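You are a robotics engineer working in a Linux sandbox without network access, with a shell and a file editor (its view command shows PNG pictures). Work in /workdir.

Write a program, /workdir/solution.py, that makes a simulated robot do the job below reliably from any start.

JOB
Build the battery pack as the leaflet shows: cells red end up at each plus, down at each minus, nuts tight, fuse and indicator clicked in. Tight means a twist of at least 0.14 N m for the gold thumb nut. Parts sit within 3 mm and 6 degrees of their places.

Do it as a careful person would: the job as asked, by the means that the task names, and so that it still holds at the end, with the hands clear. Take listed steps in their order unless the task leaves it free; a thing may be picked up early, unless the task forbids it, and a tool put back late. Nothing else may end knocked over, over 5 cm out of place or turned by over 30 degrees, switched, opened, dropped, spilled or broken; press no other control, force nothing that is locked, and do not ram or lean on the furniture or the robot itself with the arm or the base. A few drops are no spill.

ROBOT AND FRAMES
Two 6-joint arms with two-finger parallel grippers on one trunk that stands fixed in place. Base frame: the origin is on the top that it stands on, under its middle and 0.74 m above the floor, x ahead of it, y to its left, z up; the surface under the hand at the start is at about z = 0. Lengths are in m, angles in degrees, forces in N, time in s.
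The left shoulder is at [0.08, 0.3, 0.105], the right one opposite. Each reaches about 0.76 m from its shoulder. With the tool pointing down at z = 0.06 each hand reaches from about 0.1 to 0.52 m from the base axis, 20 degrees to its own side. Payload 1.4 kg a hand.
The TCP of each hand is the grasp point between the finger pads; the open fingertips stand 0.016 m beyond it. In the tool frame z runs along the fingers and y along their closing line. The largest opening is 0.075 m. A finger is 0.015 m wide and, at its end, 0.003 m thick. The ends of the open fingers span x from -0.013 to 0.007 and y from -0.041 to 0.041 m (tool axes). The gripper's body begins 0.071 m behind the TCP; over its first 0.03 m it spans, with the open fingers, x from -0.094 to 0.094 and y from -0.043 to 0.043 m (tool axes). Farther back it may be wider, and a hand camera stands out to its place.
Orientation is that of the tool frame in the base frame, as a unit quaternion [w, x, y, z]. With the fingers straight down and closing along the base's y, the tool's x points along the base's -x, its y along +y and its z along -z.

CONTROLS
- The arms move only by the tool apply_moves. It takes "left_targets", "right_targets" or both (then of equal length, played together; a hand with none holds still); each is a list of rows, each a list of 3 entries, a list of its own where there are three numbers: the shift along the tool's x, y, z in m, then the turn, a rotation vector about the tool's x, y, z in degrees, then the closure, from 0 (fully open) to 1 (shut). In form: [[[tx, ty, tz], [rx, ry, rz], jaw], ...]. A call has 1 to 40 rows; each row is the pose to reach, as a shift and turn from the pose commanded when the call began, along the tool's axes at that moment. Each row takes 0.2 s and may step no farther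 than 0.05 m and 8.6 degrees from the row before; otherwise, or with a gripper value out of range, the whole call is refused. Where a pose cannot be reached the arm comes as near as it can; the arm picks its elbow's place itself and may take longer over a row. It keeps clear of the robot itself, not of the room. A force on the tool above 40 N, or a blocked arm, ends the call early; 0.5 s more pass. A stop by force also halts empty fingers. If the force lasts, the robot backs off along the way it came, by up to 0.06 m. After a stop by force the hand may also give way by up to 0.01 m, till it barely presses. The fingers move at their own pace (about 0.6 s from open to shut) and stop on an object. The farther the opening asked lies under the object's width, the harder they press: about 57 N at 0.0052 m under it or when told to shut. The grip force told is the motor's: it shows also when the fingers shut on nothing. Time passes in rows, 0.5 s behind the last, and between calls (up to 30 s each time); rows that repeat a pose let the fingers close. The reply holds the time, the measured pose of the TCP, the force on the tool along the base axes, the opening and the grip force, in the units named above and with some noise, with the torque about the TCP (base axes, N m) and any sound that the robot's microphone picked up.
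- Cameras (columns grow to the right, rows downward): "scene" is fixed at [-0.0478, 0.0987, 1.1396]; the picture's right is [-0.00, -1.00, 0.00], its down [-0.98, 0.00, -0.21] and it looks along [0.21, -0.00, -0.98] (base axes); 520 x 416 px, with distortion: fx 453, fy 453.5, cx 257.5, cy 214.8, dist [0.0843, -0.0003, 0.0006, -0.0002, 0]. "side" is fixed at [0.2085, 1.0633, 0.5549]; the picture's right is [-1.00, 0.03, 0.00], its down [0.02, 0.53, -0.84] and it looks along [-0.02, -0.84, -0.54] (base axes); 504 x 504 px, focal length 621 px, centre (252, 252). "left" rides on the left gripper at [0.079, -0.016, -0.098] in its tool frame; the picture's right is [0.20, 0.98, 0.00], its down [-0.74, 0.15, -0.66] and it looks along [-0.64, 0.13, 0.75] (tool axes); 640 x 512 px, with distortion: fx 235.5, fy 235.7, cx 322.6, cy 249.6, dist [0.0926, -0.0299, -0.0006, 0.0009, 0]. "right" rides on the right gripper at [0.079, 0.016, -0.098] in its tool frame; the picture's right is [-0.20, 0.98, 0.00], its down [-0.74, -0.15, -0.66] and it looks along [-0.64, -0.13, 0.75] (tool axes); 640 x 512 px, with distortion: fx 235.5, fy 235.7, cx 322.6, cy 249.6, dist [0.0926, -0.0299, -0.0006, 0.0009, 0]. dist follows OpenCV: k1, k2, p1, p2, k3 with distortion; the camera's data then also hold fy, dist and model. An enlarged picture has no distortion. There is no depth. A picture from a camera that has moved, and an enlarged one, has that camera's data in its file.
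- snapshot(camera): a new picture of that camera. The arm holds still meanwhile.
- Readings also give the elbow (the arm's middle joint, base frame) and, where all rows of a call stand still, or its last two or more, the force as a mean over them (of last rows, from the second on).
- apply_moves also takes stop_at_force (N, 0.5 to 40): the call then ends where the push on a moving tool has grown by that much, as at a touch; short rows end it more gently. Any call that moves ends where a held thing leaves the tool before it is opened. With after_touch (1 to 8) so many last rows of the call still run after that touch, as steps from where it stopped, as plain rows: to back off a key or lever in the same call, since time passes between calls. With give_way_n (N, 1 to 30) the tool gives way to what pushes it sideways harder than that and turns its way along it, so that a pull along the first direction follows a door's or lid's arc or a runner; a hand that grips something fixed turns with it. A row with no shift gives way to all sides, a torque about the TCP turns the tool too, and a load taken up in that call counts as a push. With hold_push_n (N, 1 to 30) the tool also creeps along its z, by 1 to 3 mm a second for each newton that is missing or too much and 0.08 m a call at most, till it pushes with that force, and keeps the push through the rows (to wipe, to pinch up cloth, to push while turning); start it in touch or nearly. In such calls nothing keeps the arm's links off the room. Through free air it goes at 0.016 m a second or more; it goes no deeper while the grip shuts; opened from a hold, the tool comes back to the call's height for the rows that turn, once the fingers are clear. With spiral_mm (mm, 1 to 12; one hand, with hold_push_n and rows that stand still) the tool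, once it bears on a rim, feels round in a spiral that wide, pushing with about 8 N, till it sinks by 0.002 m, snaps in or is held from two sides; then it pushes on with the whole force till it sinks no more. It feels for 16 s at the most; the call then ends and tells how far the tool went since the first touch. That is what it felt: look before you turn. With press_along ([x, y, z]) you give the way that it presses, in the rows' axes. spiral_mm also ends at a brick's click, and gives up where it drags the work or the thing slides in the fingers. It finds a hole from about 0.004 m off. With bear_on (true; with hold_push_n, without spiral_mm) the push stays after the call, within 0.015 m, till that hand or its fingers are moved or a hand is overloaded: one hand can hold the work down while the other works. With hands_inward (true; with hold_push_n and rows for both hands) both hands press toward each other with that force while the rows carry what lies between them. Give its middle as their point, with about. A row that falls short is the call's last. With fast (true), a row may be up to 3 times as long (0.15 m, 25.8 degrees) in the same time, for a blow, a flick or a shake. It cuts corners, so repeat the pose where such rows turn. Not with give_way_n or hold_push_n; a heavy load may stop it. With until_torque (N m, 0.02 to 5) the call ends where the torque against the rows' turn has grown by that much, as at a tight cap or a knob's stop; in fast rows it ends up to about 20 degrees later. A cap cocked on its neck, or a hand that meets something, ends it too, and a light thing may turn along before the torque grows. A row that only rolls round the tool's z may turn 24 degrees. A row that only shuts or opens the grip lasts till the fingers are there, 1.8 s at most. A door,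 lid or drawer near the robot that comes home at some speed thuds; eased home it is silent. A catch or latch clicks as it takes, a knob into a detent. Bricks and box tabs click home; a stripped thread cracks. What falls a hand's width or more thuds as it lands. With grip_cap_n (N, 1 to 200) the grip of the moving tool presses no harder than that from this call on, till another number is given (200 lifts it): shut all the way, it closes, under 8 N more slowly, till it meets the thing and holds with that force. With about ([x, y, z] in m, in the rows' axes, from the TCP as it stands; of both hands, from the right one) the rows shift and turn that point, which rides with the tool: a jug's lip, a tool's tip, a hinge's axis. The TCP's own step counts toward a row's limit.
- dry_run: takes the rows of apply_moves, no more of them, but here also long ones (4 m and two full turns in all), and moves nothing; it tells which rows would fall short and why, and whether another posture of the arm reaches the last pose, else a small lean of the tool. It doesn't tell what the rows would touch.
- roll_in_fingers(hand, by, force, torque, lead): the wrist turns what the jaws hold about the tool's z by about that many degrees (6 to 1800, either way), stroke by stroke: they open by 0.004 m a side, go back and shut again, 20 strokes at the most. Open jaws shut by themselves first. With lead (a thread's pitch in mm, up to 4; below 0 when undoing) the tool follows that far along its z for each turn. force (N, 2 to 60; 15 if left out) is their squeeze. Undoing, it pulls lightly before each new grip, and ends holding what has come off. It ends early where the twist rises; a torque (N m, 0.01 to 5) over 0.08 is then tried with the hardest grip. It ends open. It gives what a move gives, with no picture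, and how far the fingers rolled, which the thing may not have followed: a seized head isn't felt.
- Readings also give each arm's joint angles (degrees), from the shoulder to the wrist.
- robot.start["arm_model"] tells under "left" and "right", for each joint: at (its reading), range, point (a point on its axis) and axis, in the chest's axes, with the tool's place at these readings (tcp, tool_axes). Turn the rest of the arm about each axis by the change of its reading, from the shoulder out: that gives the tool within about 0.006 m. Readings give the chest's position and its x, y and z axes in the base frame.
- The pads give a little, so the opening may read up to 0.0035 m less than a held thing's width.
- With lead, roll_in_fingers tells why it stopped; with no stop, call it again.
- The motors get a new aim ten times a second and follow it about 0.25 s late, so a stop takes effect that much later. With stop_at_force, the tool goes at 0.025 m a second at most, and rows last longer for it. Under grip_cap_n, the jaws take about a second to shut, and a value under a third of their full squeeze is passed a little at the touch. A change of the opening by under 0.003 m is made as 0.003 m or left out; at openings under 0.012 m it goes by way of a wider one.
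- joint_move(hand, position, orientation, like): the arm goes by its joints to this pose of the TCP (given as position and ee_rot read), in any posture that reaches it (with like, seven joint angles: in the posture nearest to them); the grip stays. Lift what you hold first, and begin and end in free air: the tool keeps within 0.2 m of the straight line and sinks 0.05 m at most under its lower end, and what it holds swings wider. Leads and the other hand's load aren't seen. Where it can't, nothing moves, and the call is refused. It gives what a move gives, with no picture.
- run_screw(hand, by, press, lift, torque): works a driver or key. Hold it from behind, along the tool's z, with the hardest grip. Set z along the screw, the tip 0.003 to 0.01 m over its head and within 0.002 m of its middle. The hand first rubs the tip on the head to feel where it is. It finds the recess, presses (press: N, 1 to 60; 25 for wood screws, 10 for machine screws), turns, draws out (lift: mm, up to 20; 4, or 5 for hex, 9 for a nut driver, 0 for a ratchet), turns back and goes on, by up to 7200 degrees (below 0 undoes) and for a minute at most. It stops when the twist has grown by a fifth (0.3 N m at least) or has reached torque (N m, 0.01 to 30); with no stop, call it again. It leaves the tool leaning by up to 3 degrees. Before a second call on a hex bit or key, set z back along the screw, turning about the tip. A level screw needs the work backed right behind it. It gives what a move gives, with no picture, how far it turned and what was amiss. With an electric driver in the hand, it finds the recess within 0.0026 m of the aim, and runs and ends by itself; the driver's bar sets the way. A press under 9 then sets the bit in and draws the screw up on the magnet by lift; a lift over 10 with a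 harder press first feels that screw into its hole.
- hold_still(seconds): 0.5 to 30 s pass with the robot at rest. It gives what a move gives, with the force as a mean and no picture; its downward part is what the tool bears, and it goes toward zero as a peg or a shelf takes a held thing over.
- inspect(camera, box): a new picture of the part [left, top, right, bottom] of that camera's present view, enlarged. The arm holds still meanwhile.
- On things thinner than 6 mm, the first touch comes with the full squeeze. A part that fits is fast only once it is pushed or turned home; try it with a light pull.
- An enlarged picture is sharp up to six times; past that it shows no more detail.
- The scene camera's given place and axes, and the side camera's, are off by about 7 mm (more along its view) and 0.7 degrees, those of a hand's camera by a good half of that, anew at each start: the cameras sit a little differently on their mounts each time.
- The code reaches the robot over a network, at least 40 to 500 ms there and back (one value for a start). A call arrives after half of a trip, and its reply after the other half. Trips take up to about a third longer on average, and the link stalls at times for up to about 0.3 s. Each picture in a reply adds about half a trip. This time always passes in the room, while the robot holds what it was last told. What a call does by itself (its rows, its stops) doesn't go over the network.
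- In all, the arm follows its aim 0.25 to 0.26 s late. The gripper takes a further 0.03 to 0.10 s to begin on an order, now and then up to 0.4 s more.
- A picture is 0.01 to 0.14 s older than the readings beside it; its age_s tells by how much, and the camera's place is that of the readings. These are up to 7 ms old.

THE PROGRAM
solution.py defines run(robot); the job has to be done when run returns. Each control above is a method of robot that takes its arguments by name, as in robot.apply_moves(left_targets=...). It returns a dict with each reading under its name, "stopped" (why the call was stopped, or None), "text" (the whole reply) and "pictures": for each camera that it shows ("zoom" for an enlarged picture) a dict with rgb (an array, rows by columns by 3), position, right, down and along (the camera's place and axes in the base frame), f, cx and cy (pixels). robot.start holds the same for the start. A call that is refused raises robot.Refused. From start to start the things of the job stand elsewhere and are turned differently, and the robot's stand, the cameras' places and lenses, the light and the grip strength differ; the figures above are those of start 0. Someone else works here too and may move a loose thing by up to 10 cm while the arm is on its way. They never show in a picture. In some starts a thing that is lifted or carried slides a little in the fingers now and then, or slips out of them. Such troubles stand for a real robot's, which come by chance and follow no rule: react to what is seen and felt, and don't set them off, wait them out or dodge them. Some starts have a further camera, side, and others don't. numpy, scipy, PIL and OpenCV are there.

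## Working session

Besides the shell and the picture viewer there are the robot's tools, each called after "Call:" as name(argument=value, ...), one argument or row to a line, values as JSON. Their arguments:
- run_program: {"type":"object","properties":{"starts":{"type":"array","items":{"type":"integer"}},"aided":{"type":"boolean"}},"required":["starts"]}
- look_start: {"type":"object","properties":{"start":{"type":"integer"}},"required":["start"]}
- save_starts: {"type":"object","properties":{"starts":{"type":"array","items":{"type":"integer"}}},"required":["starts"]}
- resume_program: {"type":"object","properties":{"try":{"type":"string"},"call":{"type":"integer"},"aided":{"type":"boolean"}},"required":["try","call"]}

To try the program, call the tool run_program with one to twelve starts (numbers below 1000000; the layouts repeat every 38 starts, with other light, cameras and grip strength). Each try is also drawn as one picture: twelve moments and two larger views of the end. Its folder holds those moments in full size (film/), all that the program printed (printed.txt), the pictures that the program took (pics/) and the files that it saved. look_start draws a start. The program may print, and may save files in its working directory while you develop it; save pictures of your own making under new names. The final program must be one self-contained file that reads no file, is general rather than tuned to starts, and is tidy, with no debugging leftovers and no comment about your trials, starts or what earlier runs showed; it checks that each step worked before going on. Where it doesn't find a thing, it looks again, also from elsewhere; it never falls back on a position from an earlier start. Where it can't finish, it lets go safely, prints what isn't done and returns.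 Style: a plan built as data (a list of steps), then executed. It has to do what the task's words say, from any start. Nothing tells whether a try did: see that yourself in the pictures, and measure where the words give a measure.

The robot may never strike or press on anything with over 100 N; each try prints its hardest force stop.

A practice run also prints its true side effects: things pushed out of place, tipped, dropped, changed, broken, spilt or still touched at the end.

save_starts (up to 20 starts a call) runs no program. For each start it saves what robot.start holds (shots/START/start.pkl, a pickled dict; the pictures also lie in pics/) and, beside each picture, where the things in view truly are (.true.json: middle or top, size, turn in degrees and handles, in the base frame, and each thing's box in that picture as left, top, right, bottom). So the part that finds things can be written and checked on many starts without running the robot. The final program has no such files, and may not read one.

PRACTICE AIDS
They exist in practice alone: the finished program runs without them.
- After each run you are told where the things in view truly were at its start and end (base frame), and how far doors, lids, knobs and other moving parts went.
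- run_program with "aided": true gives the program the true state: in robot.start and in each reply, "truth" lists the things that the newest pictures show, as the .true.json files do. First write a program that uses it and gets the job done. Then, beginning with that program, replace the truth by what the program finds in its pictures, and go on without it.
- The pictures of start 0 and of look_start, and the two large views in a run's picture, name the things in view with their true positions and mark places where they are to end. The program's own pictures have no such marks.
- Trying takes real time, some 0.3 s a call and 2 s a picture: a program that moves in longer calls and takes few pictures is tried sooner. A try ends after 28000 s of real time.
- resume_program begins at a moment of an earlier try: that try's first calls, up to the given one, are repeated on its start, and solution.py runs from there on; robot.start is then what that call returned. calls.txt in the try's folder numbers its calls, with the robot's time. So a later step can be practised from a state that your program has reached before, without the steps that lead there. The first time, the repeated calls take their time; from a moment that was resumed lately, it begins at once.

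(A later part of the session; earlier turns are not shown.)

```bash
cd /workdir; wc -l src/*.py dev/*.py; cat src/a_geom.py
```

```text
  190 src/a_geom.py
  351 src/b_sight.py
  144 src/c_parts.py
  168 src/d_belief.py
  103 src/e_arm.py
  163 src/f_bench.py
  102 src/g_eyes.py
   13 dev/an1.py
   50 dev/armfit.py
   20 dev/armfit2.py
   37 dev/armfit3.py
   21 dev/armfit4.py
   28 dev/bundle.py
   36 dev/geo.py
   44 dev/geo2.py
   18 dev/geo3.py
   32 dev/geo4.py
    9 dev/geo5.py
   16 dev/kin0.py
   11 dev/mont.py
   36 dev/opt.py
   24 dev/rect.py
    9 dev/survey.py
   25 dev/survey2.py
   18 dev/t1.py
    8 dev/t2.py
   78 dev/xl2.py
   94 dev/xlib.py
 1848 total
import math

import cv2
import numpy as np
from scipy.spatial.transform import Rotation

# ---------------------------------------------------------------- geometry

MM = 0.001
X, Y, Z = np.eye(3)
DOWN = np.diag([-1.0, 1.0, -1.0])


def unit(v):
    v = np.asarray(v, float)
    return v / np.linalg.norm(v)


def rot(axis, deg):
    """The turn about an axis by one angle, or by each of many."""
    x, y, z = unit(axis)
    K = np.array([[0, -z, y], [z, 0, -x], [-y, x, 0]])
    a = np.radians(np.asarray(deg, float))[..., None, None]
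    return np.eye(3) + np.sin(a) * K + (1 - np.cos(a)) * (K @ K)


def rot_of(vec):
    return cv2.Rodrigues(np.array(vec, float))[0]


def vec_of(R):
    return Rotation.from_matrix(R).as_rotvec()


def pose(p=(0, 0, 0), R=np.eye(3)):
    p, R = np.asarray(p, float), np.asarray(R, float)
    T = np.zeros(np.broadcast_shapes(p.shape[:-1], R.shape[:-2]) + (4, 4))
    T[..., :3, :3], T[..., :3, 3], T[..., 3, 3] = R, p, 1
    return T


def spin(axis, deg):
    return pose(R=rot(axis, deg))


def inv(T):
    R = np.swapaxes(T[..., :3, :3], -1, -2)
    return pose(-(R @ T[..., :3, 3:])[..., 0], R)


def carry(T, points):
    return np.asarray(points, float) @ T[:3, :3].T + T[:3, 3]


def shifted(T, d):
    return pose(T[..., :3, 3] + d, T[..., :3, :3])


def nudge(T, step):
    """A pose shifted and turned in its own frame."""
    return T @ pose(step[:3], rot_of(step[3:]))


def offset(A, B):
    """The nudge that takes A to B."""
    D = inv(A) @ B
    return np.r_[D[:3, 3], vec_of(D[:3, :3])]


def blend(A, B, s):
    return nudge(A, s * offset(A, B))


def gap(A, B):
    """Distance (m) and angle (degrees) between two poses."""
    cos = (np.trace(A[:3, :3].T @ B[:3, :3]) - 1) / 2
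    return float(np.linalg.norm(A[:3, 3] - B[:3, 3])), math.degrees(math.acos(min(1, max(-1, cos))))


def angle(a, b):
    return math.degrees(math.acos(min(1, max(-1, float(unit(a) @ unit(b))))))


def wrap(deg):
    return (deg + 180) % 360 - 180


def yaw_of(T):
    return math.degrees(math.atan2(T[1, 0], T[0, 0]))


def flat(x, y, z, yaw):
    return pose((x, y, z), rot(Z, yaw))


def adjoint(T):
    """Turns a nudge in the frame T into the same nudge in T's parent frame."""
    R, (x, y, z) = T[:3, :3], T[:3, 3]
    A = np.zeros((6, 6))
    A[:3, :3] = A[3:, 3:] = R
    A[:3, 3:] = np.array([[0, -z, y], [z, 0, -x], [-y, x, 0]]) @ R
    return A


def spread_of(shift, turn, R=np.eye(3)):
    """A covariance from likely shifts (mm) and turns (degrees), for a thing turned by R from their axes."""
    A = adjoint(pose(R=R.T))
    return A @ np.diag(np.r_[np.broadcast_to(shift, 3) * MM, np.radians(np.broadcast_to(turn, 3))] ** 2) @ A.T


# -------------------------------------------------------------- kinematics

class Chain:
    """One arm's six joints (degrees), measured out from the robot's arm model."""

    def __init__(self, model, chest):
        keep = [0, 1, 3, 4, 5, 6]
        points = np.array(model["point"], float)[keep]
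        axes = np.array([unit(model["axis"][j]) for j in keep])
        tcp = np.array(model["tcp"], float)
        self.limits = np.array(model["range"], float)[keep]
        square = [0, 0, 90, 90, 90, 0]
        for j, k in enumerate(keep):
            R = rot(axes[j], square[j] - model["at"][k])
            points[j + 1:] = points[j] + (points[j + 1:] - points[j]) @ R.T
            axes[j + 1:] = axes[j + 1:] @ R.T
            tcp = points[j] + R @ (tcp - points[j])
        points, tcp = points + chest, tcp + chest
        self.foot = np.r_[points[0, :2], 0]
        self.sense = np.sign([axes[0, 2], axes[4, 0], axes[5, 2]])
        self.shoulder = np.array([points[1, 0] - points[0, 0], points[1, 2]])
        fore = points[3] - points[2]
        self.lengths = np.array([points[2, 2] - points[1, 2], math.hypot(fore[0], fore[2]),
                                 points[3, 2] - points[4, 2]])
        self.crook = math.degrees(math.atan2(fore[0], fore[2])) - 90
        self.wrist = np.array([tcp[0] - points[5, 0], 0, tcp[2] - points[4, 2]])

    def links(self, q):
        """The shoulder, elbow, wrist and wrist centre, and the tool's pose."""
        q = np.asarray(q, float)
        swing = rot(Z, self.sense[0] * q[..., 0])
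        pitch = np.cumsum(q[..., 1:4], -1)
        a = np.radians(pitch + [0, self.crook, 0])
        steps = self.lengths[:, None] * np.stack([np.sin(a), np.cos(a)], -1)
        plane = self.shoulder + np.cumsum(np.concatenate([0 * steps[..., :1, :], steps], -2), -2)
        joints = plane[..., :1] * swing[..., None, :, 0] + plane[..., 1:] * Z + self.foot
        R = (swing @ rot(Y, pitch[..., 2] - 180) @ rot(X, self.sense[1] * (q[..., 4] - 90))
             @ rot(Z, self.sense[2] * q[..., 5]))
        return joints, pose(joints[..., 3, :] + R @ self.wrist, R @ DOWN)

    def tool(self, q):
        return self.links(q)[1]

    def solve(self, T):
        """The elbow-up joint angles for tool poses, whatever the limits (too far gives a wild elbow)."""
        R = T[..., :3, :3] @ DOWN
        centre = T[..., :3, 3] - R @ self.wrist - self.foot
        swing = np.degrees(np.arctan2(centre[..., 1], centre[..., 0]))
        M = rot(Z, -swing) @ R
        pitch = (np.degrees(np.arctan2(M[..., 0, 2], M[..., 2, 2])) + 250) % 360 - 70
        side = -np.degrees(np.arcsin(np.clip(M[..., 1, 2], -1, 1)))
        roll = np.degrees(np.arctan2(M[..., 1, 0], M[..., 1, 1]))
        upper, fore, neck = self.lengths
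        r = np.hypot(centre[..., 0], centre[..., 1]) - neck * np.sin(np.radians(pitch)) - self.shoulder[0]
        h = centre[..., 2] - neck * np.cos(np.radians(pitch)) - self.shoulder[1]
        cos = (r * r + h * h - upper ** 2 - fore ** 2) / (2 * upper * fore)
        bend = np.arccos(np.clip(cos, -1, 1))
        lift = np.degrees(np.arctan2(r, h) - np.arctan2(fore * np.sin(bend), upper + fore * np.cos(bend)))
        elbow = np.degrees(bend) - self.crook
        return np.stack([self.sense[0] * swing, lift, np.where(cos < 0.97, elbow, -90), pitch - lift - elbow,
                         90 + self.sense[1] * side, self.sense[2] * roll], -1)

    def room(self, q):
        """Degrees to the nearest joint limit (below zero: beyond it); a straight wrist counts as one."""
        room = np.minimum(q - self.limits[:, 0], self.limits[:, 1] - q)
        return (room - [0, 0, 0, 0, 12, 0]).min(-1)

    def loads(self, q):
        """Roughly the torques (N m) that the arm's weight puts on its joints."""
        joints, T = self.links(q)
        swing = rot(Z, self.sense[0] * q[..., 0])
        hand = T[..., :3, 3] + T[..., :3, :3] @ [-0.02, 0, -0.09]
        out = lambda p: ((p - self.foot) * swing[..., 0]).sum(-1)
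        r = [out(joints[..., k, :]) for k in range(4)] + [out(hand)]
        moment = np.cross(hand - joints[..., 3, :], -9.0 * Z)
        side_axis = (swing @ rot(Y, q[..., 1:4].sum(-1) - 180))[..., 0] * self.sense[1]
        wrist = 4.0 * (r[3] - r[2]) + 9.0 * (r[4] - r[2])
        elbow = wrist + 22.0 * (r[2] - r[1])
        return np.stack([0 * wrist, elbow + 34.0 * (r[1] - r[0]), elbow, wrist, (moment * side_axis).sum(-1),
                         -(moment * T[..., :3, 2]).sum(-1) * self.sense[2]], -1)
```

```bash
cd /workdir; cat src/b_sight.py
```

```text
import math

import cv2
import numpy as np
from scipy.linalg import block_diag
from scipy.spatial import ConvexHull

from a_geom import *

# ------------------------------------------------------------------- sight

# What rises from outside an outline to inside it: weights for log red, green and blue, and its full value.
CUES = {"red": (1.3, -1.3, 0, 1.3), "teal": (-1.4, 1.4, 0, 1.1), "yellow": (0.6, 0.6, -1.2, 1.5),
        "gold": (1.6, 0.4, -2.0, 1.6), "orange": (1.1, 0, -1.1, 0.9), "blue": (-1.1, 0, 1.1, 0.9),
        "green": (-3.0, 3.0, 0, 9), "hole": (-0.6, -0.6, 1.2, 1.5), "dark": (-0.9, -0.9, -0.9, 99),
        "bright": (0.9, 0.9, 0.9, 99), "any": (0, 0, 0, 0), "none": (0, 0, 0, 0)}
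GLARE = math.log(218 + 12)
EDGE_TRUST = 0.3
EDGE_SWELL = 0.6


class View:
    """A picture with its camera."""

    def __init__(self, picture):
        self.rgb = picture["rgb"]
        axes = np.array([picture["right"], picture["down"], picture["along"]], float).T
        u, _, vt = np.linalg.svd(axes)
        self.told = pose(picture["position"], u @ vt)
        self.pose = self.told
        self.f = np.array([picture["f"], picture.get("fy", picture["f"])], float)
        self.c = np.array([picture["cx"], picture["cy"]], float)
        self.dist = np.array(picture.get("dist", np.zeros(5)), float)
        self.size = np.array(self.rgb.shape[1::-1])
        self.smooth = cv2.GaussianBlur(self.rgb.astype(np.float32), (0, 0), 0.8)

    def pixels(self, points):
        """Pixels of points given in the camera's frame."""
        x = points[:, :2] / np.maximum(points[:, 2:], 1e-3)
        if self.dist.any():
            r2 = np.minimum((x * x).sum(1, keepdims=True), 3.0)
            x = x * (1 + self.dist[0] * r2 + self.dist[1] * r2 * r2)
        return x * self.f + self.c

    def project(self, points):
        return self.pixels(carry(inv(self.pose), np.atleast_2d(points)))

    def rays(self, uv):
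        """Directions in the base frame through pixels."""
        seen = (np.atleast_2d(np.asarray(uv, float)) - self.c) / self.f
        x = seen
        for _ in range(8 if self.dist.any() else 0):
            r2 = np.minimum((x * x).sum(1, keepdims=True), 3.0)
            x = seen / (1 + self.dist[0] * r2 + self.dist[1] * r2 * r2)
        return np.c_[x, np.ones(len(x))] @ self.pose[:3, :3].T

    def at_height(self, uv, z):
        d = self.rays(uv)
        return self.pose[:3, 3] + d * ((z - self.pose[2, 3]) / np.minimum(d[:, 2:], -1e-3))

    def within(self, uv, margin=0):
        return ((uv >= margin) & (uv <= self.size - 1 - margin)).all(-1)


class Solid:
    """A convex piece of a thing, given by its corners in mm."""

    def __init__(self, corners, cue):
        self.corners = np.asarray(corners, float) * MM
        self.cue = cue
        self.hull = ConvexHull(self.corners)
        self.planes = np.unique(self.hull.equations.round(7), axis=0)
        self.middle = (self.corners.min(0) + self.corners.max(0)) / 2
        self.half = self.corners.max(0) - self.middle
        self.radius = np.linalg.norm(self.corners - self.middle, axis=1).max()

    def distance(self, points, far):
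        """How far points are outside it, at the least; exact enough up to far."""
        d = np.linalg.norm(np.maximum(np.abs(points - self.middle) - self.half, 0), axis=1)
        near = d < far
        if near.any():
            faces = (points[near] @ self.planes[:, :3].T + self.planes[:, 3]).max(1)
            d[near] = np.where(d[near] > 0, np.maximum(d[near], faces), faces)
        return d

    def skin(self, spacing):
        """Points all over its surface, its corners first."""
        points = [self.corners]
        for a, b, c in self.corners[self.hull.simplices]:
            n = math.ceil(2 * max(np.linalg.norm(b - a), np.linalg.norm(c - a)) / spacing)
            i, j = np.triu_indices(n + 1)
            points.append(a + np.outer(i / n, b - a) + np.outer(1 - j / n, c - a))
        points = np.vstack(points)
        cells = np.rint((points - self.middle) / (self.half / np.ceil(self.half / spacing)))
        return points[np.unique(cells, axis=0, return_index=True)[1]]

    def crossing(self, eye, points, grow=0.0):
        """Which rays from the eye through the points meet it, and where first (1: at the point)."""
        d = points - eye
        to = self.middle - eye
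        near = to @ to - (d @ to) ** 2 / (d * d).sum(1) < (self.radius + abs(grow)) ** 2
        hit, first = np.zeros(len(d), bool), np.full(len(d), np.inf)
        if near.any():
            slope = d[near] @ self.planes[:, :3].T
            t = (grow - self.planes[:, 3] - self.planes[:, :3] @ eye) / np.where(slope == 0, 1e-12, slope)
            enter = np.where(slope < 0, t, -np.inf).max(1)
            leave = np.where(slope >= 0, t, np.inf).min(1)
            hit[near] = (enter < leave) & (leave > 0)
            first[near] = enter
        return hit, first


class Mark:
    """A flat outline on a thing (mm, anticlockwise from outside), maybe seen through a window."""

    def __init__(self, outline, cue, window=None):
        self.outline = np.asarray(outline, float) * MM
        self.cue = cue
        self.window = None if window is None else np.asarray(window, float) * MM
        spokes = self.outline - self.outline.mean(0)
        self.normal = unit(np.cross(spokes, np.roll(spokes, -1, 0)).sum(0))


class Shape:
    def __init__(self, solids, marks=()):
        self.solids, self.marks = list(solids), list(marks)
        self.corners = np.vstack([s.corners for s in self.solids])
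        self.middle = (self.corners.min(0) + self.corners.max(0)) / 2
        self.half = self.corners.max(0) - self.middle
        self.radius = float(np.linalg.norm(self.half))

    def distance(self, points, far):
        d = np.full(len(points), far)
        near = (np.abs(points - self.middle) < self.half + far).all(1)
        if near.any():
            d[near] = np.min([solid.distance(points[near], far) for solid in self.solids], 0)
        return d


def ring(x, y, z, r, n=24, phase=0.0):
    a = np.radians(phase) + np.arange(n) * 2 * math.pi / n
    return np.c_[x + r * np.cos(a), y + r * np.sin(a), np.full(n, float(z))]


def oblong(x, y, z, length, width, round_by=0.0):
    signs = ((1, 1), (-1, 1), (-1, -1), (1, -1))
    steps = (0, 30, 60, 90) if round_by else (0,)
    return np.array([[x + i * (length / 2 - round_by) + round_by * math.cos(math.radians(90 * k + a)),
                      y + j * (width / 2 - round_by) + round_by * math.sin(math.radians(90 * k + a)), z]
                     for k, (i, j) in enumerate(signs) for a in steps])


def block(x, y, z0, z1, length, width, cue, round_by=0.0, bevel=0.0):
    layers = [(z0 + bevel, 0), (z1 - bevel, 0)] + ([(z0, bevel), (z1, bevel)] if bevel else [])
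    return Solid(np.vstack([oblong(x, y, z, length - 2 * b, width - 2 * b, max(round_by - b, 0))
                            for z, b in layers]), cue)


def turned(x, y, profile, cue, n=24, phase=0.0):
    return Solid(np.vstack([ring(x, y, z, r, n, phase) for z, r in profile]), cue)


def along_outline(loop, uv, spacing):
    """Points at even spacing in the picture round a closed loop, and the loop's direction there."""
    step = np.roll(loop, -1, 0) - loop
    length = np.linalg.norm(np.roll(uv, -1, 0) - uv, axis=1)
    ends = np.cumsum(length)
    count = int(min(max(ends[-1] / spacing, 8), 400))
    s = (np.arange(count) + 0.5) * ends[-1] / count
    k = np.minimum(np.searchsorted(ends, s), len(loop) - 1)
    part = 1 - (ends[k] - s) / np.maximum(length[k], 1e-9)
    return loop[k] + step[k] * part[:, None], step[k]


def seen_through(eye, points, loop):
    """Which rays from the eye through the points pass inside a convex loop."""
    sides = np.cross(loop - eye, np.roll(loop, -1, 0) - eye)
    side = (points - eye) @ sides.T
    return (side > 0).all(1) | (side < 0).all(1)


def outlines(view, shape, T, others=(), spacing=5.0):
    """The shape's visible outline points at the pose T (camera frame).

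    Gives the points (shape's frame), the outward normals in the picture and the cues."""
    eye = inv(T)[:3, 3]
    found = []

    def add(loop, cue, own=None, through=None, depth=None):
        uv = view.pixels(carry(T, loop))
        p, d = along_outline(loop, uv, spacing)
        if through is not None:
            keep = seen_through(eye, p, through)
            p, d = p[keep], d[keep]
        area = np.sum(uv[:, 0] * np.roll(uv[:, 1], -1) - uv[:, 1] * np.roll(uv[:, 0], -1))
        near = np.ones(len(p)) if depth is None else (depth[0] - eye) @ depth[1] / ((p - eye) @ depth[1])
        found.append((p, d * np.sign(area), [cue] * len(p), np.full(len(p), -1 if own is None else own), near))

    for k, solid in enumerate(shape.solids):
        local = carry(T, solid.corners)
        if solid.cue != "none" and local[:, 2].min() > 0.01:
            flat_uv = (local[:, :2] / local[:, 2:]).astype(np.float32)
            add(solid.corners[cv2.convexHull(flat_uv * 1000, returnPoints=False)[:, 0]], solid.cue, own=k)
    for mark in shape.marks:
        if unit(eye - mark.outline[0]) @ mark.normal > 0.15 and carry(T, mark.outline)[:, 2].min() > 0.01:
            if mark.window is None:
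                add(mark.outline, mark.cue)
            else:
                add(mark.outline, mark.cue, through=mark.window, depth=(mark.window[0], mark.normal))
                add(mark.window, mark.cue, through=mark.outline)
    if not found:
        return np.zeros((0, 3)), np.zeros((0, 2)), np.array([], str)
    p, d, cue, own, near = (np.concatenate([f[i] for f in found]) for i in range(5))
    local = carry(T, p)
    keep = view.within(view.pixels(local), 3)
    reach = np.linalg.norm(p - eye, axis=1)
    for k, solid in enumerate(shape.solids):
        hit, first = solid.crossing(eye, p)
        hidden = hit & (first < near - np.where(own < 0, 0.003, 0.0003) / reach)
        keep &= (own == k) | ~(hidden | (hit & (own >= 0) & (cue == solid.cue)))
    for other, where, grow in others:
        back = inv(where)
        there = carry(back, local)
        for solid in other.solids:
            hit, first = solid.crossing(back[:3, 3], there, grow)
            keep &= ~(hit & (first < near + grow / reach))
    p, d, cue, local = p[keep], d[keep], cue[keep], local[keep]
    ahead = local + d @ T[:3, :3].T * (1e-4 / np.linalg.norm(d, axis=1, keepdims=True))
    t = view.pixels(ahead) - view.pixels(local)
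    t /= np.maximum(np.linalg.norm(t, axis=1, keepdims=True), 1e-9)
    return p, np.c_[t[:, 1], -t[:, 0]], cue


def cue_match(inner, outer, cue):
    """How well the log colours on both sides of outline points (first axis) suit their cues."""
    kinds = np.array([CUES[c] for c in cue], np.float32)
    full = kinds[:, 3:]
    shiny = (np.asarray(cue) == "gold")[:, None]
    inside, outside = (np.clip(np.einsum("nkc,nc->nk", log, kinds[:, :3])
                               + shiny * 10 * np.maximum(log[..., 0] - GLARE, 0), -full, full) for log in (inner, outer))
    match, plain = inside - outside, ~kinds.any(1)
    match[plain] = np.linalg.norm((inner - outer)[plain], axis=2) * 1.5
    return match / 0.5


def sample(image, uv):
    uv = uv.astype(np.float32)
    return cv2.remap(image, uv[..., 0], uv[..., 1], cv2.INTER_LINEAR, borderMode=cv2.BORDER_REPLICATE)


def edges_along(view, uv, normal, cue, reach):
    """The strengths and exact places of the right kind of edges, pixel by pixel along each normal."""
    colour = sample(view.smooth, uv[:, None] + normal[:, None] * np.arange(-reach - 4, reach + 5)[None, :, None])
    slope = np.linalg.norm(colour[:, 4:-2] - colour[:, 2:-4], axis=2)
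    log = np.log(colour + 12)
    left, mid, right = slope[:, :-2], slope[:, 1:-1], slope[:, 2:]
    peak = (mid >= left) & (mid > right)
    strength = np.clip(cue_match(log[:, 2:-6], log[:, 6:-2], cue), 0, 1) * mid / (mid + 8) * peak
    return strength, np.arange(-reach, reach + 1) + 0.5 * (right - left) / np.maximum(2 * mid - left - right, 1e-6) * peak


def picture_slopes(view, T, p):
    """The pixels of a shape's points, and how they move as the shape is nudged."""
    local = carry(T, p)
    uv = view.pixels(local)
    by_shift = np.stack([view.pixels(local + 1e-5 * e) - uv for e in T[:3, :3].T], 2) / 1e-5
    return uv, np.concatenate([by_shift, np.cross(p[:, None], by_shift)], 2)


class Fit:
    """A shape's pose in a camera's frame, what the picture tells of it, and how well it matched."""

    def __init__(self, T, information=np.zeros((6, 6)), pull=np.zeros(6), score=0.0, count=0):
        self.T, self.information, self.pull, self.score, self.count = T, information, pull, score, count


class Fitter:
    """Lays a shape's outlines on a picture's edges, from a guess with the covariance spread."""

    def __init__(self, view, shape, guess, spread, others=()):
        self.view, self.shape, self.guess, self.spread, self.others = view, shape, guess, spread, others
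        self.prior = np.linalg.inv(spread)
        self.rng = np.random.default_rng(0)

    def search(self, T, scale, count, keep=1):
        """The best of many random poses round T, and how many pixels they were spread over."""
        view = self.view
        p, normal, cue = outlines(view, self.shape, T, self.others, spacing=9)
        if len(p) < 8:
            return [T], 0.0
        thin = slice(None, None, 1 + len(p) // 160)
        p, normal, cue = p[thin], normal[thin], cue[thin]
        uv, slopes = picture_slopes(view, T, p)
        trials = self.rng.standard_normal((count, 6)) @ np.linalg.cholesky(self.spread).T * scale
        trials[0] = 0
        at = np.einsum("nij,kj->nki", slopes, trials)
        loose = float(np.sqrt((at ** 2).mean()))
        depth = float(np.clip(loose / 3, 2.0, max(np.sqrt(np.linalg.eigvalsh(np.cov(uv.T))[0]) / 2, 2.0)))
        shrink = max(depth / 2, 1.0)
        small = cv2.resize(view.smooth, None, fx=1 / shrink, fy=1 / shrink, interpolation=cv2.INTER_AREA)
        log = np.log(small + 12)
        inner, outer = (sample(log, (at + (uv + side * depth * normal)[:, None] + 0.5) / shrink - 0.5)
                        for side in (-1, 1))
        total = trials + offset(self.guess, T)
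        merit = np.tanh(cue_match(inner, outer, cue)).mean(0) - 0.003 * ((total @ self.prior) * total).sum(1)
        best = []
        for k in np.argsort(-merit)[:60]:
            if len(best) < keep and merit[k] > 0.7 * merit.max() and all(
                    np.sqrt(((at[:, k] - at[:, j]) ** 2).mean()) > 0.6 * loose for j in best):
                best.append(k)
        return [nudge(T, trials[k]) for k in best or [0]], loose

    def polish(self, T, widths):
        prior = block_diag(self.prior, EDGE_SWELL ** -2)
        swell = 0.0
        for width in widths:
            p, normal, cue = outlines(self.view, self.shape, T, self.others)
            if len(p) < 10:
                return Fit(self.guess)
            uv, slopes = picture_slopes(self.view, T, p)
            J = np.c_[np.einsum("ni,nij->nj", normal, slopes), np.ones(len(p))]
            strength, place = edges_along(self.view, uv, normal, cue, int(3 * width) + 1)
            step, rows, behind = np.r_[np.zeros(6), swell], np.arange(len(p)), np.r_[offset(self.guess, T), 0]
            for _ in range(4):
                like = strength * np.exp(-0.5 * ((place - (J @ step)[:, None]) / width) ** 2)
                best = like.argmax(1)
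                weight = like[rows, best]
                information = (J.T * weight) @ J * EDGE_TRUST
                pull = (J.T * weight) @ place[rows, best] * EDGE_TRUST
                step = np.linalg.solve(information + prior, pull - prior @ behind)
            T, swell = nudge(T, step[:6]), step[6]
        share = information[:6, 6] / (information[6, 6] + prior[6, 6])
        return Fit(T, information[:6, :6] - np.outer(share, information[:6, 6]), (pull - information @ step)[:6],
                   float(np.minimum(weight / 0.5, 1).mean()), len(p))

    def fit(self):
        starts, loose = self.search(self.guess, 1.3, 1500, keep=3)
        fits = []
        for T in starts if loose > 2.5 else [self.guess]:
            scale, left = 1.3, loose
            while left > 6:
                scale, left = scale * 0.45, left * 0.45
                T = self.search(T, scale, 500)[0][0]
            fits.append(self.polish(T, np.geomspace(np.clip(loose / 2, 3, 14), 1.2, 3 if loose < 6 else 7)))
            if fits[-1].score > 0.9:
                break
        return max(fits, key=lambda fit: fit.score)


def fit_shape(view, shape, guess, spread, others=()):
    return Fitter(view, shape, guess, spread, others).fit()
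```

```bash
cd /workdir; cat src/c_parts.py src/d_belief.py
```

```text
from functools import lru_cache

from b_sight import *

# ------------------------------------------------------ the parts (mm)

POCKETS = [-57.5, -34.5, -11.5, 11.5, 34.5, 57.5]
STUDS = [-82.0, 82.0]
PLATE_TOP, POCKET_RIM, POST_TOP, STUD_TOP = 8.0, 22.0, 48.0, 92.0
CELL_LENGTH, BRIDGE_HEIGHT = 65.0, 10.0
FUSE_X, FUSE_PINS, INDICATOR_X, INDICATOR_PLUG = -36.0, 7.0, 30.0, 8.0
FULL_OPENING = 0.075


def at(x, y, z, R=np.eye(3)):
    return pose(np.array([x, y, z]) * MM, R)


def plus_sign(x, y, z, length, width):
    a, b = length / 2, width / 2
    return [[x + i, y + j, z] for i, j in ((a, b), (b, b), (b, a), (-b, a), (-b, b), (-a, b),
                                           (-a, -b), (-b, -b), (-b, -a), (b, -a), (b, -b), (a, -b))]


class Grip:
    """A way to hold a part: the tool's pose in the part's frame, and the width between the pads."""

    def __init__(self, point, yaw, tilt, width, cost=0.0, depth=8.0):
        self.T = at(*point, rot(Z, yaw) @ rot(Y, tilt) @ DOWN) @ at(0, 0, depth - 16)
        self.point, self.tilt, self.depth = np.array(point) * MM, tilt, depth * MM
        self.width, self.cost = width * MM, cost


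class Kind:
    """A sort of thing: its shape, the turns that leave it the same, and how it can be held."""

    def __init__(self, name, shape, same_after=360, grips=()):
        self.name, self.shape, self.grips = name, shape, list(grips)
        self.round = same_after < 90
        self.twins = spin(Z, np.arange(0, 360, same_after))
        self.skin = np.vstack([solid.skin(0.006) for solid in shape.solids]) if grips else None


def base_kind():
    solids = [block(0, 0, 2.1, PLATE_TOP - 0.1, 196, 68, "dark", 5, 0.7),
              block(0, 0, PLATE_TOP, POCKET_RIM, 139.8, 27.7, "any"),
              block(-88, -22, PLATE_TOP, 17.8, 15.7, 15.7, "red", 1.5, 0.5)]
    for x in STUDS:
        solids += [turned(x, 0, [(PLATE_TOP, 6), (POST_TOP, 6)], "gold", 6),
                   turned(x, 0, [(POST_TOP, 3), (STUD_TOP - 2, 3), (STUD_TOP, 1.9)], "any", 16)]
    mouths = [ring(x, 0, POCKET_RIM, 10.6) for x in POCKETS]
    marks = [Mark(mouth, "dark") for mouth in mouths]
    marks += [Mark(ring(x, 0, PLATE_TOP + 0.1, 5), "bright", mouth) for x, mouth in zip(POCKETS, mouths)]
    marks += [Mark(plus_sign(x, -24, PLATE_TOP, 12.4, 3.15), "red") for x in POCKETS[::2]]
    marks += [Mark(oblong(x, -24, PLATE_TOP, 12.4, 3.2), "bright") for x in POCKETS[1::2]]
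    return Kind("base", Shape(solids, marks + [Mark(ring(-88, -22, 17.9, 3.5), "bright")]))


def cell_kind():
    shape = Shape([turned(0, 0, [(0, 8.2), (0.8, 9), (52, 9)], "teal", 32),
                   turned(0, 0, [(52, 9.03), (64.2, 9.03), (CELL_LENGTH, 8.2)], "red", 32)],
                  [Mark(ring(0, 0, CELL_LENGTH, 3.95), "any")])
    grips = [Grip((0, 0, z), 0, axial + tilt, 18, abs(tilt) / 30)
             for z, axial in ((57.5, 0), (7.5, 180)) for tilt in (0, 15, -15, 30, -30, 45, -45)]
    grips += [Grip((0, 0, 32.5), 0, tilt, 18, 0.5 + abs(abs(tilt) - 90) / 60)
              for tilt in (90, -90, 60, -60, 120, -120)]
    return Kind("cell", shape, 15, grips)


def bar_grips(height, yaws):
    return [Grip((x, 0, height / 2 + lift), yaw, tilt, 30, abs(x) / 50 + abs(tilt) / 30 + lift / 4)
            for x in (0, -25, 25, -45, 45, -72, 72) for yaw in yaws for tilt in (0, 15, -15, 30, -30, 45, -45, 60)
            for lift in (0, 9.5 - height / 2) if not (lift and abs(tilt) > 30)]


def spacer_kind():
    holes = [(x, 9.85) for x in POCKETS] + [(x, 3.9) for x in STUDS]
    marks = [Mark(ring(x, 0, 0, r), "hole", ring(x, 0, 7.3, r)) for x, r in holes]
    return Kind("spacer", Shape([block(0, 0, 0, 8, 184, 30, "yellow", 4.2, 0.5)], marks), 180, bar_grips(8, [0]))


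def bridge_kind():
    top = BRIDGE_HEIGHT
    solids = [block(0, 0, 0, top, 184, 30, "any", 4, 0.4), block(-64, 0, 0, top + 0.1, 15.7, 30.1, "red")]
    marks = [Mark(ring(x, 0, top - 0.8, 3.6), "dark") for x in STUDS]
    marks += [Mark(oblong(FUSE_X + dx, 0, top - 0.8, 6.4, 2.1), "dark") for dx in (-6, 6)]
    marks += [Mark(oblong(INDICATOR_X, 5, top - 0.8, 12.4, 5.3), "dark")]
    return Kind("bridge", Shape(solids, marks), 360, bar_grips(top, [0, 180]))


def nut_kind():
    shape = Shape([turned(0, 0, [(4, 10.3), (13, 10.3)], "gold"), turned(0, 0, [(0, 6.5), (4, 6.5)], "gold")],
                  [Mark(ring(0, 0, 13, 3.2), "dark")])
    grips = [Grip((0, 0, 8.5), 0, tilt, 20.8, abs(tilt) / 15, 6) for tilt in (0, 10, -10, 20, -20, 30, -30)]
    return Kind("nut", shape, 15, grips)


def fuse_kind():
    solids = [block(0, 0, FUSE_PINS, 21.5, 23.8, 8.4, "orange"), block(0, 0, 21.5, 24, 25.6, 9.5, "orange")]
    solids += [Solid(np.vstack([oblong(x, 0, FUSE_PINS, 5, 1.8), oblong(x, 0, 0.8, 5, 1.8), oblong(x, 0, 0, 3.4, 0.9)]),
                     "any") for x in (-6, 6)]
    grips = [Grip((0, 0, 13), 90, tilt, 24.5, abs(tilt) / 45, 0)
             for tilt in (0, 20, -20, 35, -35, 45, -45, 55, -55, 90, -90)]
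    return Kind("fuse", Shape(solids), 180, grips)


def indicator_kind():
    solids = [block(0, 0, INDICATOR_PLUG, 20, 36, 22, "blue", 2.5, 0.8), block(0, 5, 0, INDICATOR_PLUG, 11.6, 4.6, "dark")]
    marks = [Mark(oblong(0, 2.4, 20, 30, 13), "dark"), Mark(ring(12, -7.4, 20.2, 1.8), "bright")]
    grips = [Grip((0, 0, 15), yaw, tilt, 36, abs(tilt) / 30, 5)
             for yaw in (90, -90) for tilt in (0, 15, -15, 30, -30, 45, -45)]
    return Kind("indicator", Shape(solids, marks), 360, grips)


BASE, CELL, SPACER, BRIDGE = base_kind(), cell_kind(), spacer_kind(), bridge_kind()
NUT, FUSE, INDICATOR = nut_kind(), fuse_kind(), indicator_kind()

# A finger's cross-sections: z, its far x, its near x, its thickness.
FINGER = [(16.4, -4.5, 6.5, 3.1), (-10, -30, 6.5, 6.85), (-42, -56, 7, 18.4), (-62, -90, 8, 26)]
CAMERA_MOUNTS = {"left": at(78.65, -16.25, -97.55, rot_of(np.radians([-34.37, -27.96, 74.69]))),
                 "right": at(78.6, 16.3, -98.45, rot_of(np.radians([-29.50, -36.25, 96.79])))}


@lru_cache(maxsize=None)
def hand_shape(side, opening):
    """The gripper in its tool frame for an opening in mm: fingertips first, then finger blades, then the rest."""
    def section(sign, z, far, near, thick):
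        y = opening / 2 + 0.035 * (16 - max(z, -42))
        return [[far, sign * y, z], [near, sign * y, z], [near, sign * (y + thick), z], [far + thick, sign * (y + thick), z]]

    solids = [Solid(section(sign, *upper) + section(sign, *lower), "dark" if k < 2 else "none")
              for k, (upper, lower) in enumerate(zip(FINGER, FINGER[1:])) for sign in (-1, 1)]
    y = CAMERA_MOUNTS[side][1, 3] / MM
    return Shape(solids + [block(-44, 0, -90, -62, 104, max(86, opening + 52), "none"),
                           turned(-44, 0, [(-170, 32), (-90, 32)], "none", 12), block(-82, 0, -112, -88, 28, 40, "none"),
                           block(80, y, -118, -92, 26, 26, "none"), block(28, y / 2, -128, -106, 84, 30, "none")])


@lru_cache(maxsize=None)
def hand_skin(side, opening):
    """Points on the gripper, and the room that each should be given."""
    sizes = [(3.5, 0.0)] * 2 + [(7, 1.5)] * 2 + [(13, 5.0)] * 7
    skins = [(solid.skin(spacing * MM), room * MM) for solid, (spacing, room) in zip(hand_shape(side, opening).solids, sizes)]
    return np.vstack([p for p, _ in skins]), np.concatenate([np.full(len(p), room) for p, room in skins])
from c_parts import *

# ------------------------------------------- what is known, and how well

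class Frame:
    """A pose, and how each unknown of the belief nudges it."""

    def __init__(self, T, J):
        self.T, self.J = T, J

    def __matmul__(self, other):
        return Frame(self.T @ other.T, adjoint(inv(other.T)) @ self.J + other.J)

    def inverse(self):
        return Frame(inv(self.T), -adjoint(self.T) @ self.J)


class Belief:
    """One Kalman filter over the arms' faults and the poses of cameras and things."""

    def __init__(self):
        self.P = np.zeros((0, 0))
        self.members = []

    def join(self, member, spread):
        first = len(self.P)
        self.P = block_diag(self.P, spread)
        self.members.append(member)
        return slice(first, len(self.P))

    def spread(self, frame):
        return frame.J @ self.P @ frame.J.T

    def fade(self, place, kept, fresh):
        self.P[place] *= kept
        self.P[:, place] *= kept
        self.P[place, place] += fresh

    def surprise(self, frame, fit):
        """How many standard deviations a fit would drag the belief."""
        S = self.spread(frame)
        y = np.linalg.solve(np.eye(6) + fit.information @ S, fit.pull - fit.information @ offset(fit.T, frame.T))
        return math.sqrt(max(y @ S @ y, 0))

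    def learn(self, relation, fit):
        """Take in a fit of the frame that relation() gives."""
        total = np.zeros(len(self.P))
        for _ in range(3):
            frame = relation()
            PJ = self.P @ frame.J.T
            gain = PJ @ np.linalg.inv(np.eye(6) + fit.information @ frame.J @ PJ)
            step = gain @ (fit.pull - fit.information @ (offset(fit.T, frame.T) - frame.J @ total)) - total
            for member in self.members:
                member.correct(step[member.place])
            total += step
        self.P -= gain @ fit.information @ PJ.T
        self.P = (self.P + self.P.T) / 2


class Body:
    """Something with an uncertain pose, on the table or riding on a parent."""

    def __init__(self, belief, T, spread, parent=None):
        self.belief, self.T, self.parent = belief, T, parent
        self.place = belief.join(self, spread)

    @property
    def pose(self):
        return self.T if self.parent is None else self.parent.pose @ self.T

    def frame(self):
        J = np.zeros((6, len(self.belief.P)))
        J[:, self.place] = np.eye(6)
        return Frame(self.T, J) if self.parent is None else self.parent.frame() @ Frame(self.T, J)

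    def correct(self, step):
        self.T = nudge(self.T, step)

    def loosen(self, spread):
        self.belief.fade(self.place, 1.0, spread)

    def reset(self, T, spread, parent=None):
        self.T, self.parent = T, parent
        self.belief.fade(self.place, 0.0, spread)

    def attach(self, parent):
        """Ride on another parent from now on, keeping what is known."""
        own = self.frame() if parent is None else parent.frame().inverse() @ self.frame()
        A = np.eye(len(self.belief.P))
        A[self.place] = own.J
        self.belief.P = A @ self.belief.P @ A.T
        self.T, self.parent = own.T, parent


class Thing(Body):
    def __init__(self, belief, kind, T, spread, parent=None):
        super().__init__(belief, T, spread, parent)
        self.kind, self.shape = kind, kind.shape
        self.fitted = False


class Linkage:
    """Where an arm's tool truly is, for what its motors read."""

    MOUNT, ZERO, SAG, PLAY, TIP, SLACK = (slice(k, k + 6) for k in range(0, 36, 6))
    SLACK_SPREAD = spread_of(0.35, 0.1)
    PLAY_WIDTH = 0.16

    def __init__(self, belief, chain):
        self.belief, self.chain = belief, chain
        self.faults = np.zeros(36)
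        self.faults[self.SAG] = [0, 0.02, 0.02, 0.4, 0.4, 0.2]
        self.faults[self.PLAY][0] = 0.15
        joints = np.r_[2, 1.5, 2, 2.5, 2, 2, 0, 0.06, 0.08, 0.4, 0.4, 0.4, 0.08, 0.04, 0.04, 0.06, 0.08, 0.1]
        self.place = belief.join(self, block_diag(spread_of((12, 12, 8), 1.0), np.diag(joints ** 2),
                                                  spread_of(2.0, 0.4), self.SLACK_SPREAD))
        self.q, self.lag = None, np.zeros(6)

    def correct(self, step):
        self.faults += step

    def moved_to(self, q):
        """Follow a new reading: the gears' play trails the motion, and what no fault explains changes with it."""
        if self.q is not None:
            self.lag = np.clip(self.lag + (q - self.q) / self.PLAY_WIDTH, -1, 1)
            way = np.abs(q - self.q).max()
            kept = math.exp(-way / 40 - min(way, 0.3) / 6)
            self.faults[self.SLACK] *= kept
            self.belief.fade(slice(self.place.stop - 6, self.place.stop), kept, (1 - kept ** 2) * self.SLACK_SPREAD)
        self.q = q

    def ends(self, faults):
        """The true poses of the arm's foot and of the tool on its flange."""
        def step(v):
            return pose(v[..., :3], Rotation.from_rotvec(v[..., 3:]).as_matrix())

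        foot = pose(self.chain.foot)
        return foot @ step(faults[..., self.MOUNT]) @ inv(foot), step(faults[..., self.TIP] + faults[..., self.SLACK])

    def bend(self, q, faults, lag):
        return faults[..., self.ZERO] + faults[..., self.SAG] * self.chain.loads(q) - faults[..., self.PLAY] * lag

    def posture(self, q, faults=None):
        """The true joint places and tool pose for readings."""
        faults = self.faults if faults is None else faults
        mount, tip = self.ends(faults)
        joints, T = self.chain.links(q + self.bend(q, faults, self.lag))
        return joints @ np.swapaxes(mount[..., :3, :3], -1, -2) + mount[..., None, :3, 3], mount @ T @ tip

    def readings_for(self, T):
        """The readings at which the tool is truly at the poses T."""
        mount, tip = self.ends(self.faults)
        true = self.chain.solve(inv(mount) @ T @ inv(tip))
        q = true - self.bend(true - self.faults[self.ZERO], self.faults, self.lag)
        q = true - self.bend(q, self.faults, self.lag)
        lag = np.where(np.abs(q - self.q) > 0.04, np.sign(q - self.q), self.lag)
        return q + self.faults[self.PLAY] * (lag - self.lag)

    @property
    def pose(self):
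        return self.posture(self.q)[1]

    def frame(self):
        T = self.pose
        D = inv(T) @ self.posture(self.q, self.faults + 1e-6 * np.eye(36))[1]
        J = np.zeros((6, len(self.belief.P)))
        J[:, self.place] = np.c_[D[:, :3, 3], D[:, 2, 1], D[:, 0, 2], D[:, 1, 0]].T / 1e-6
        return Frame(T, J)
```

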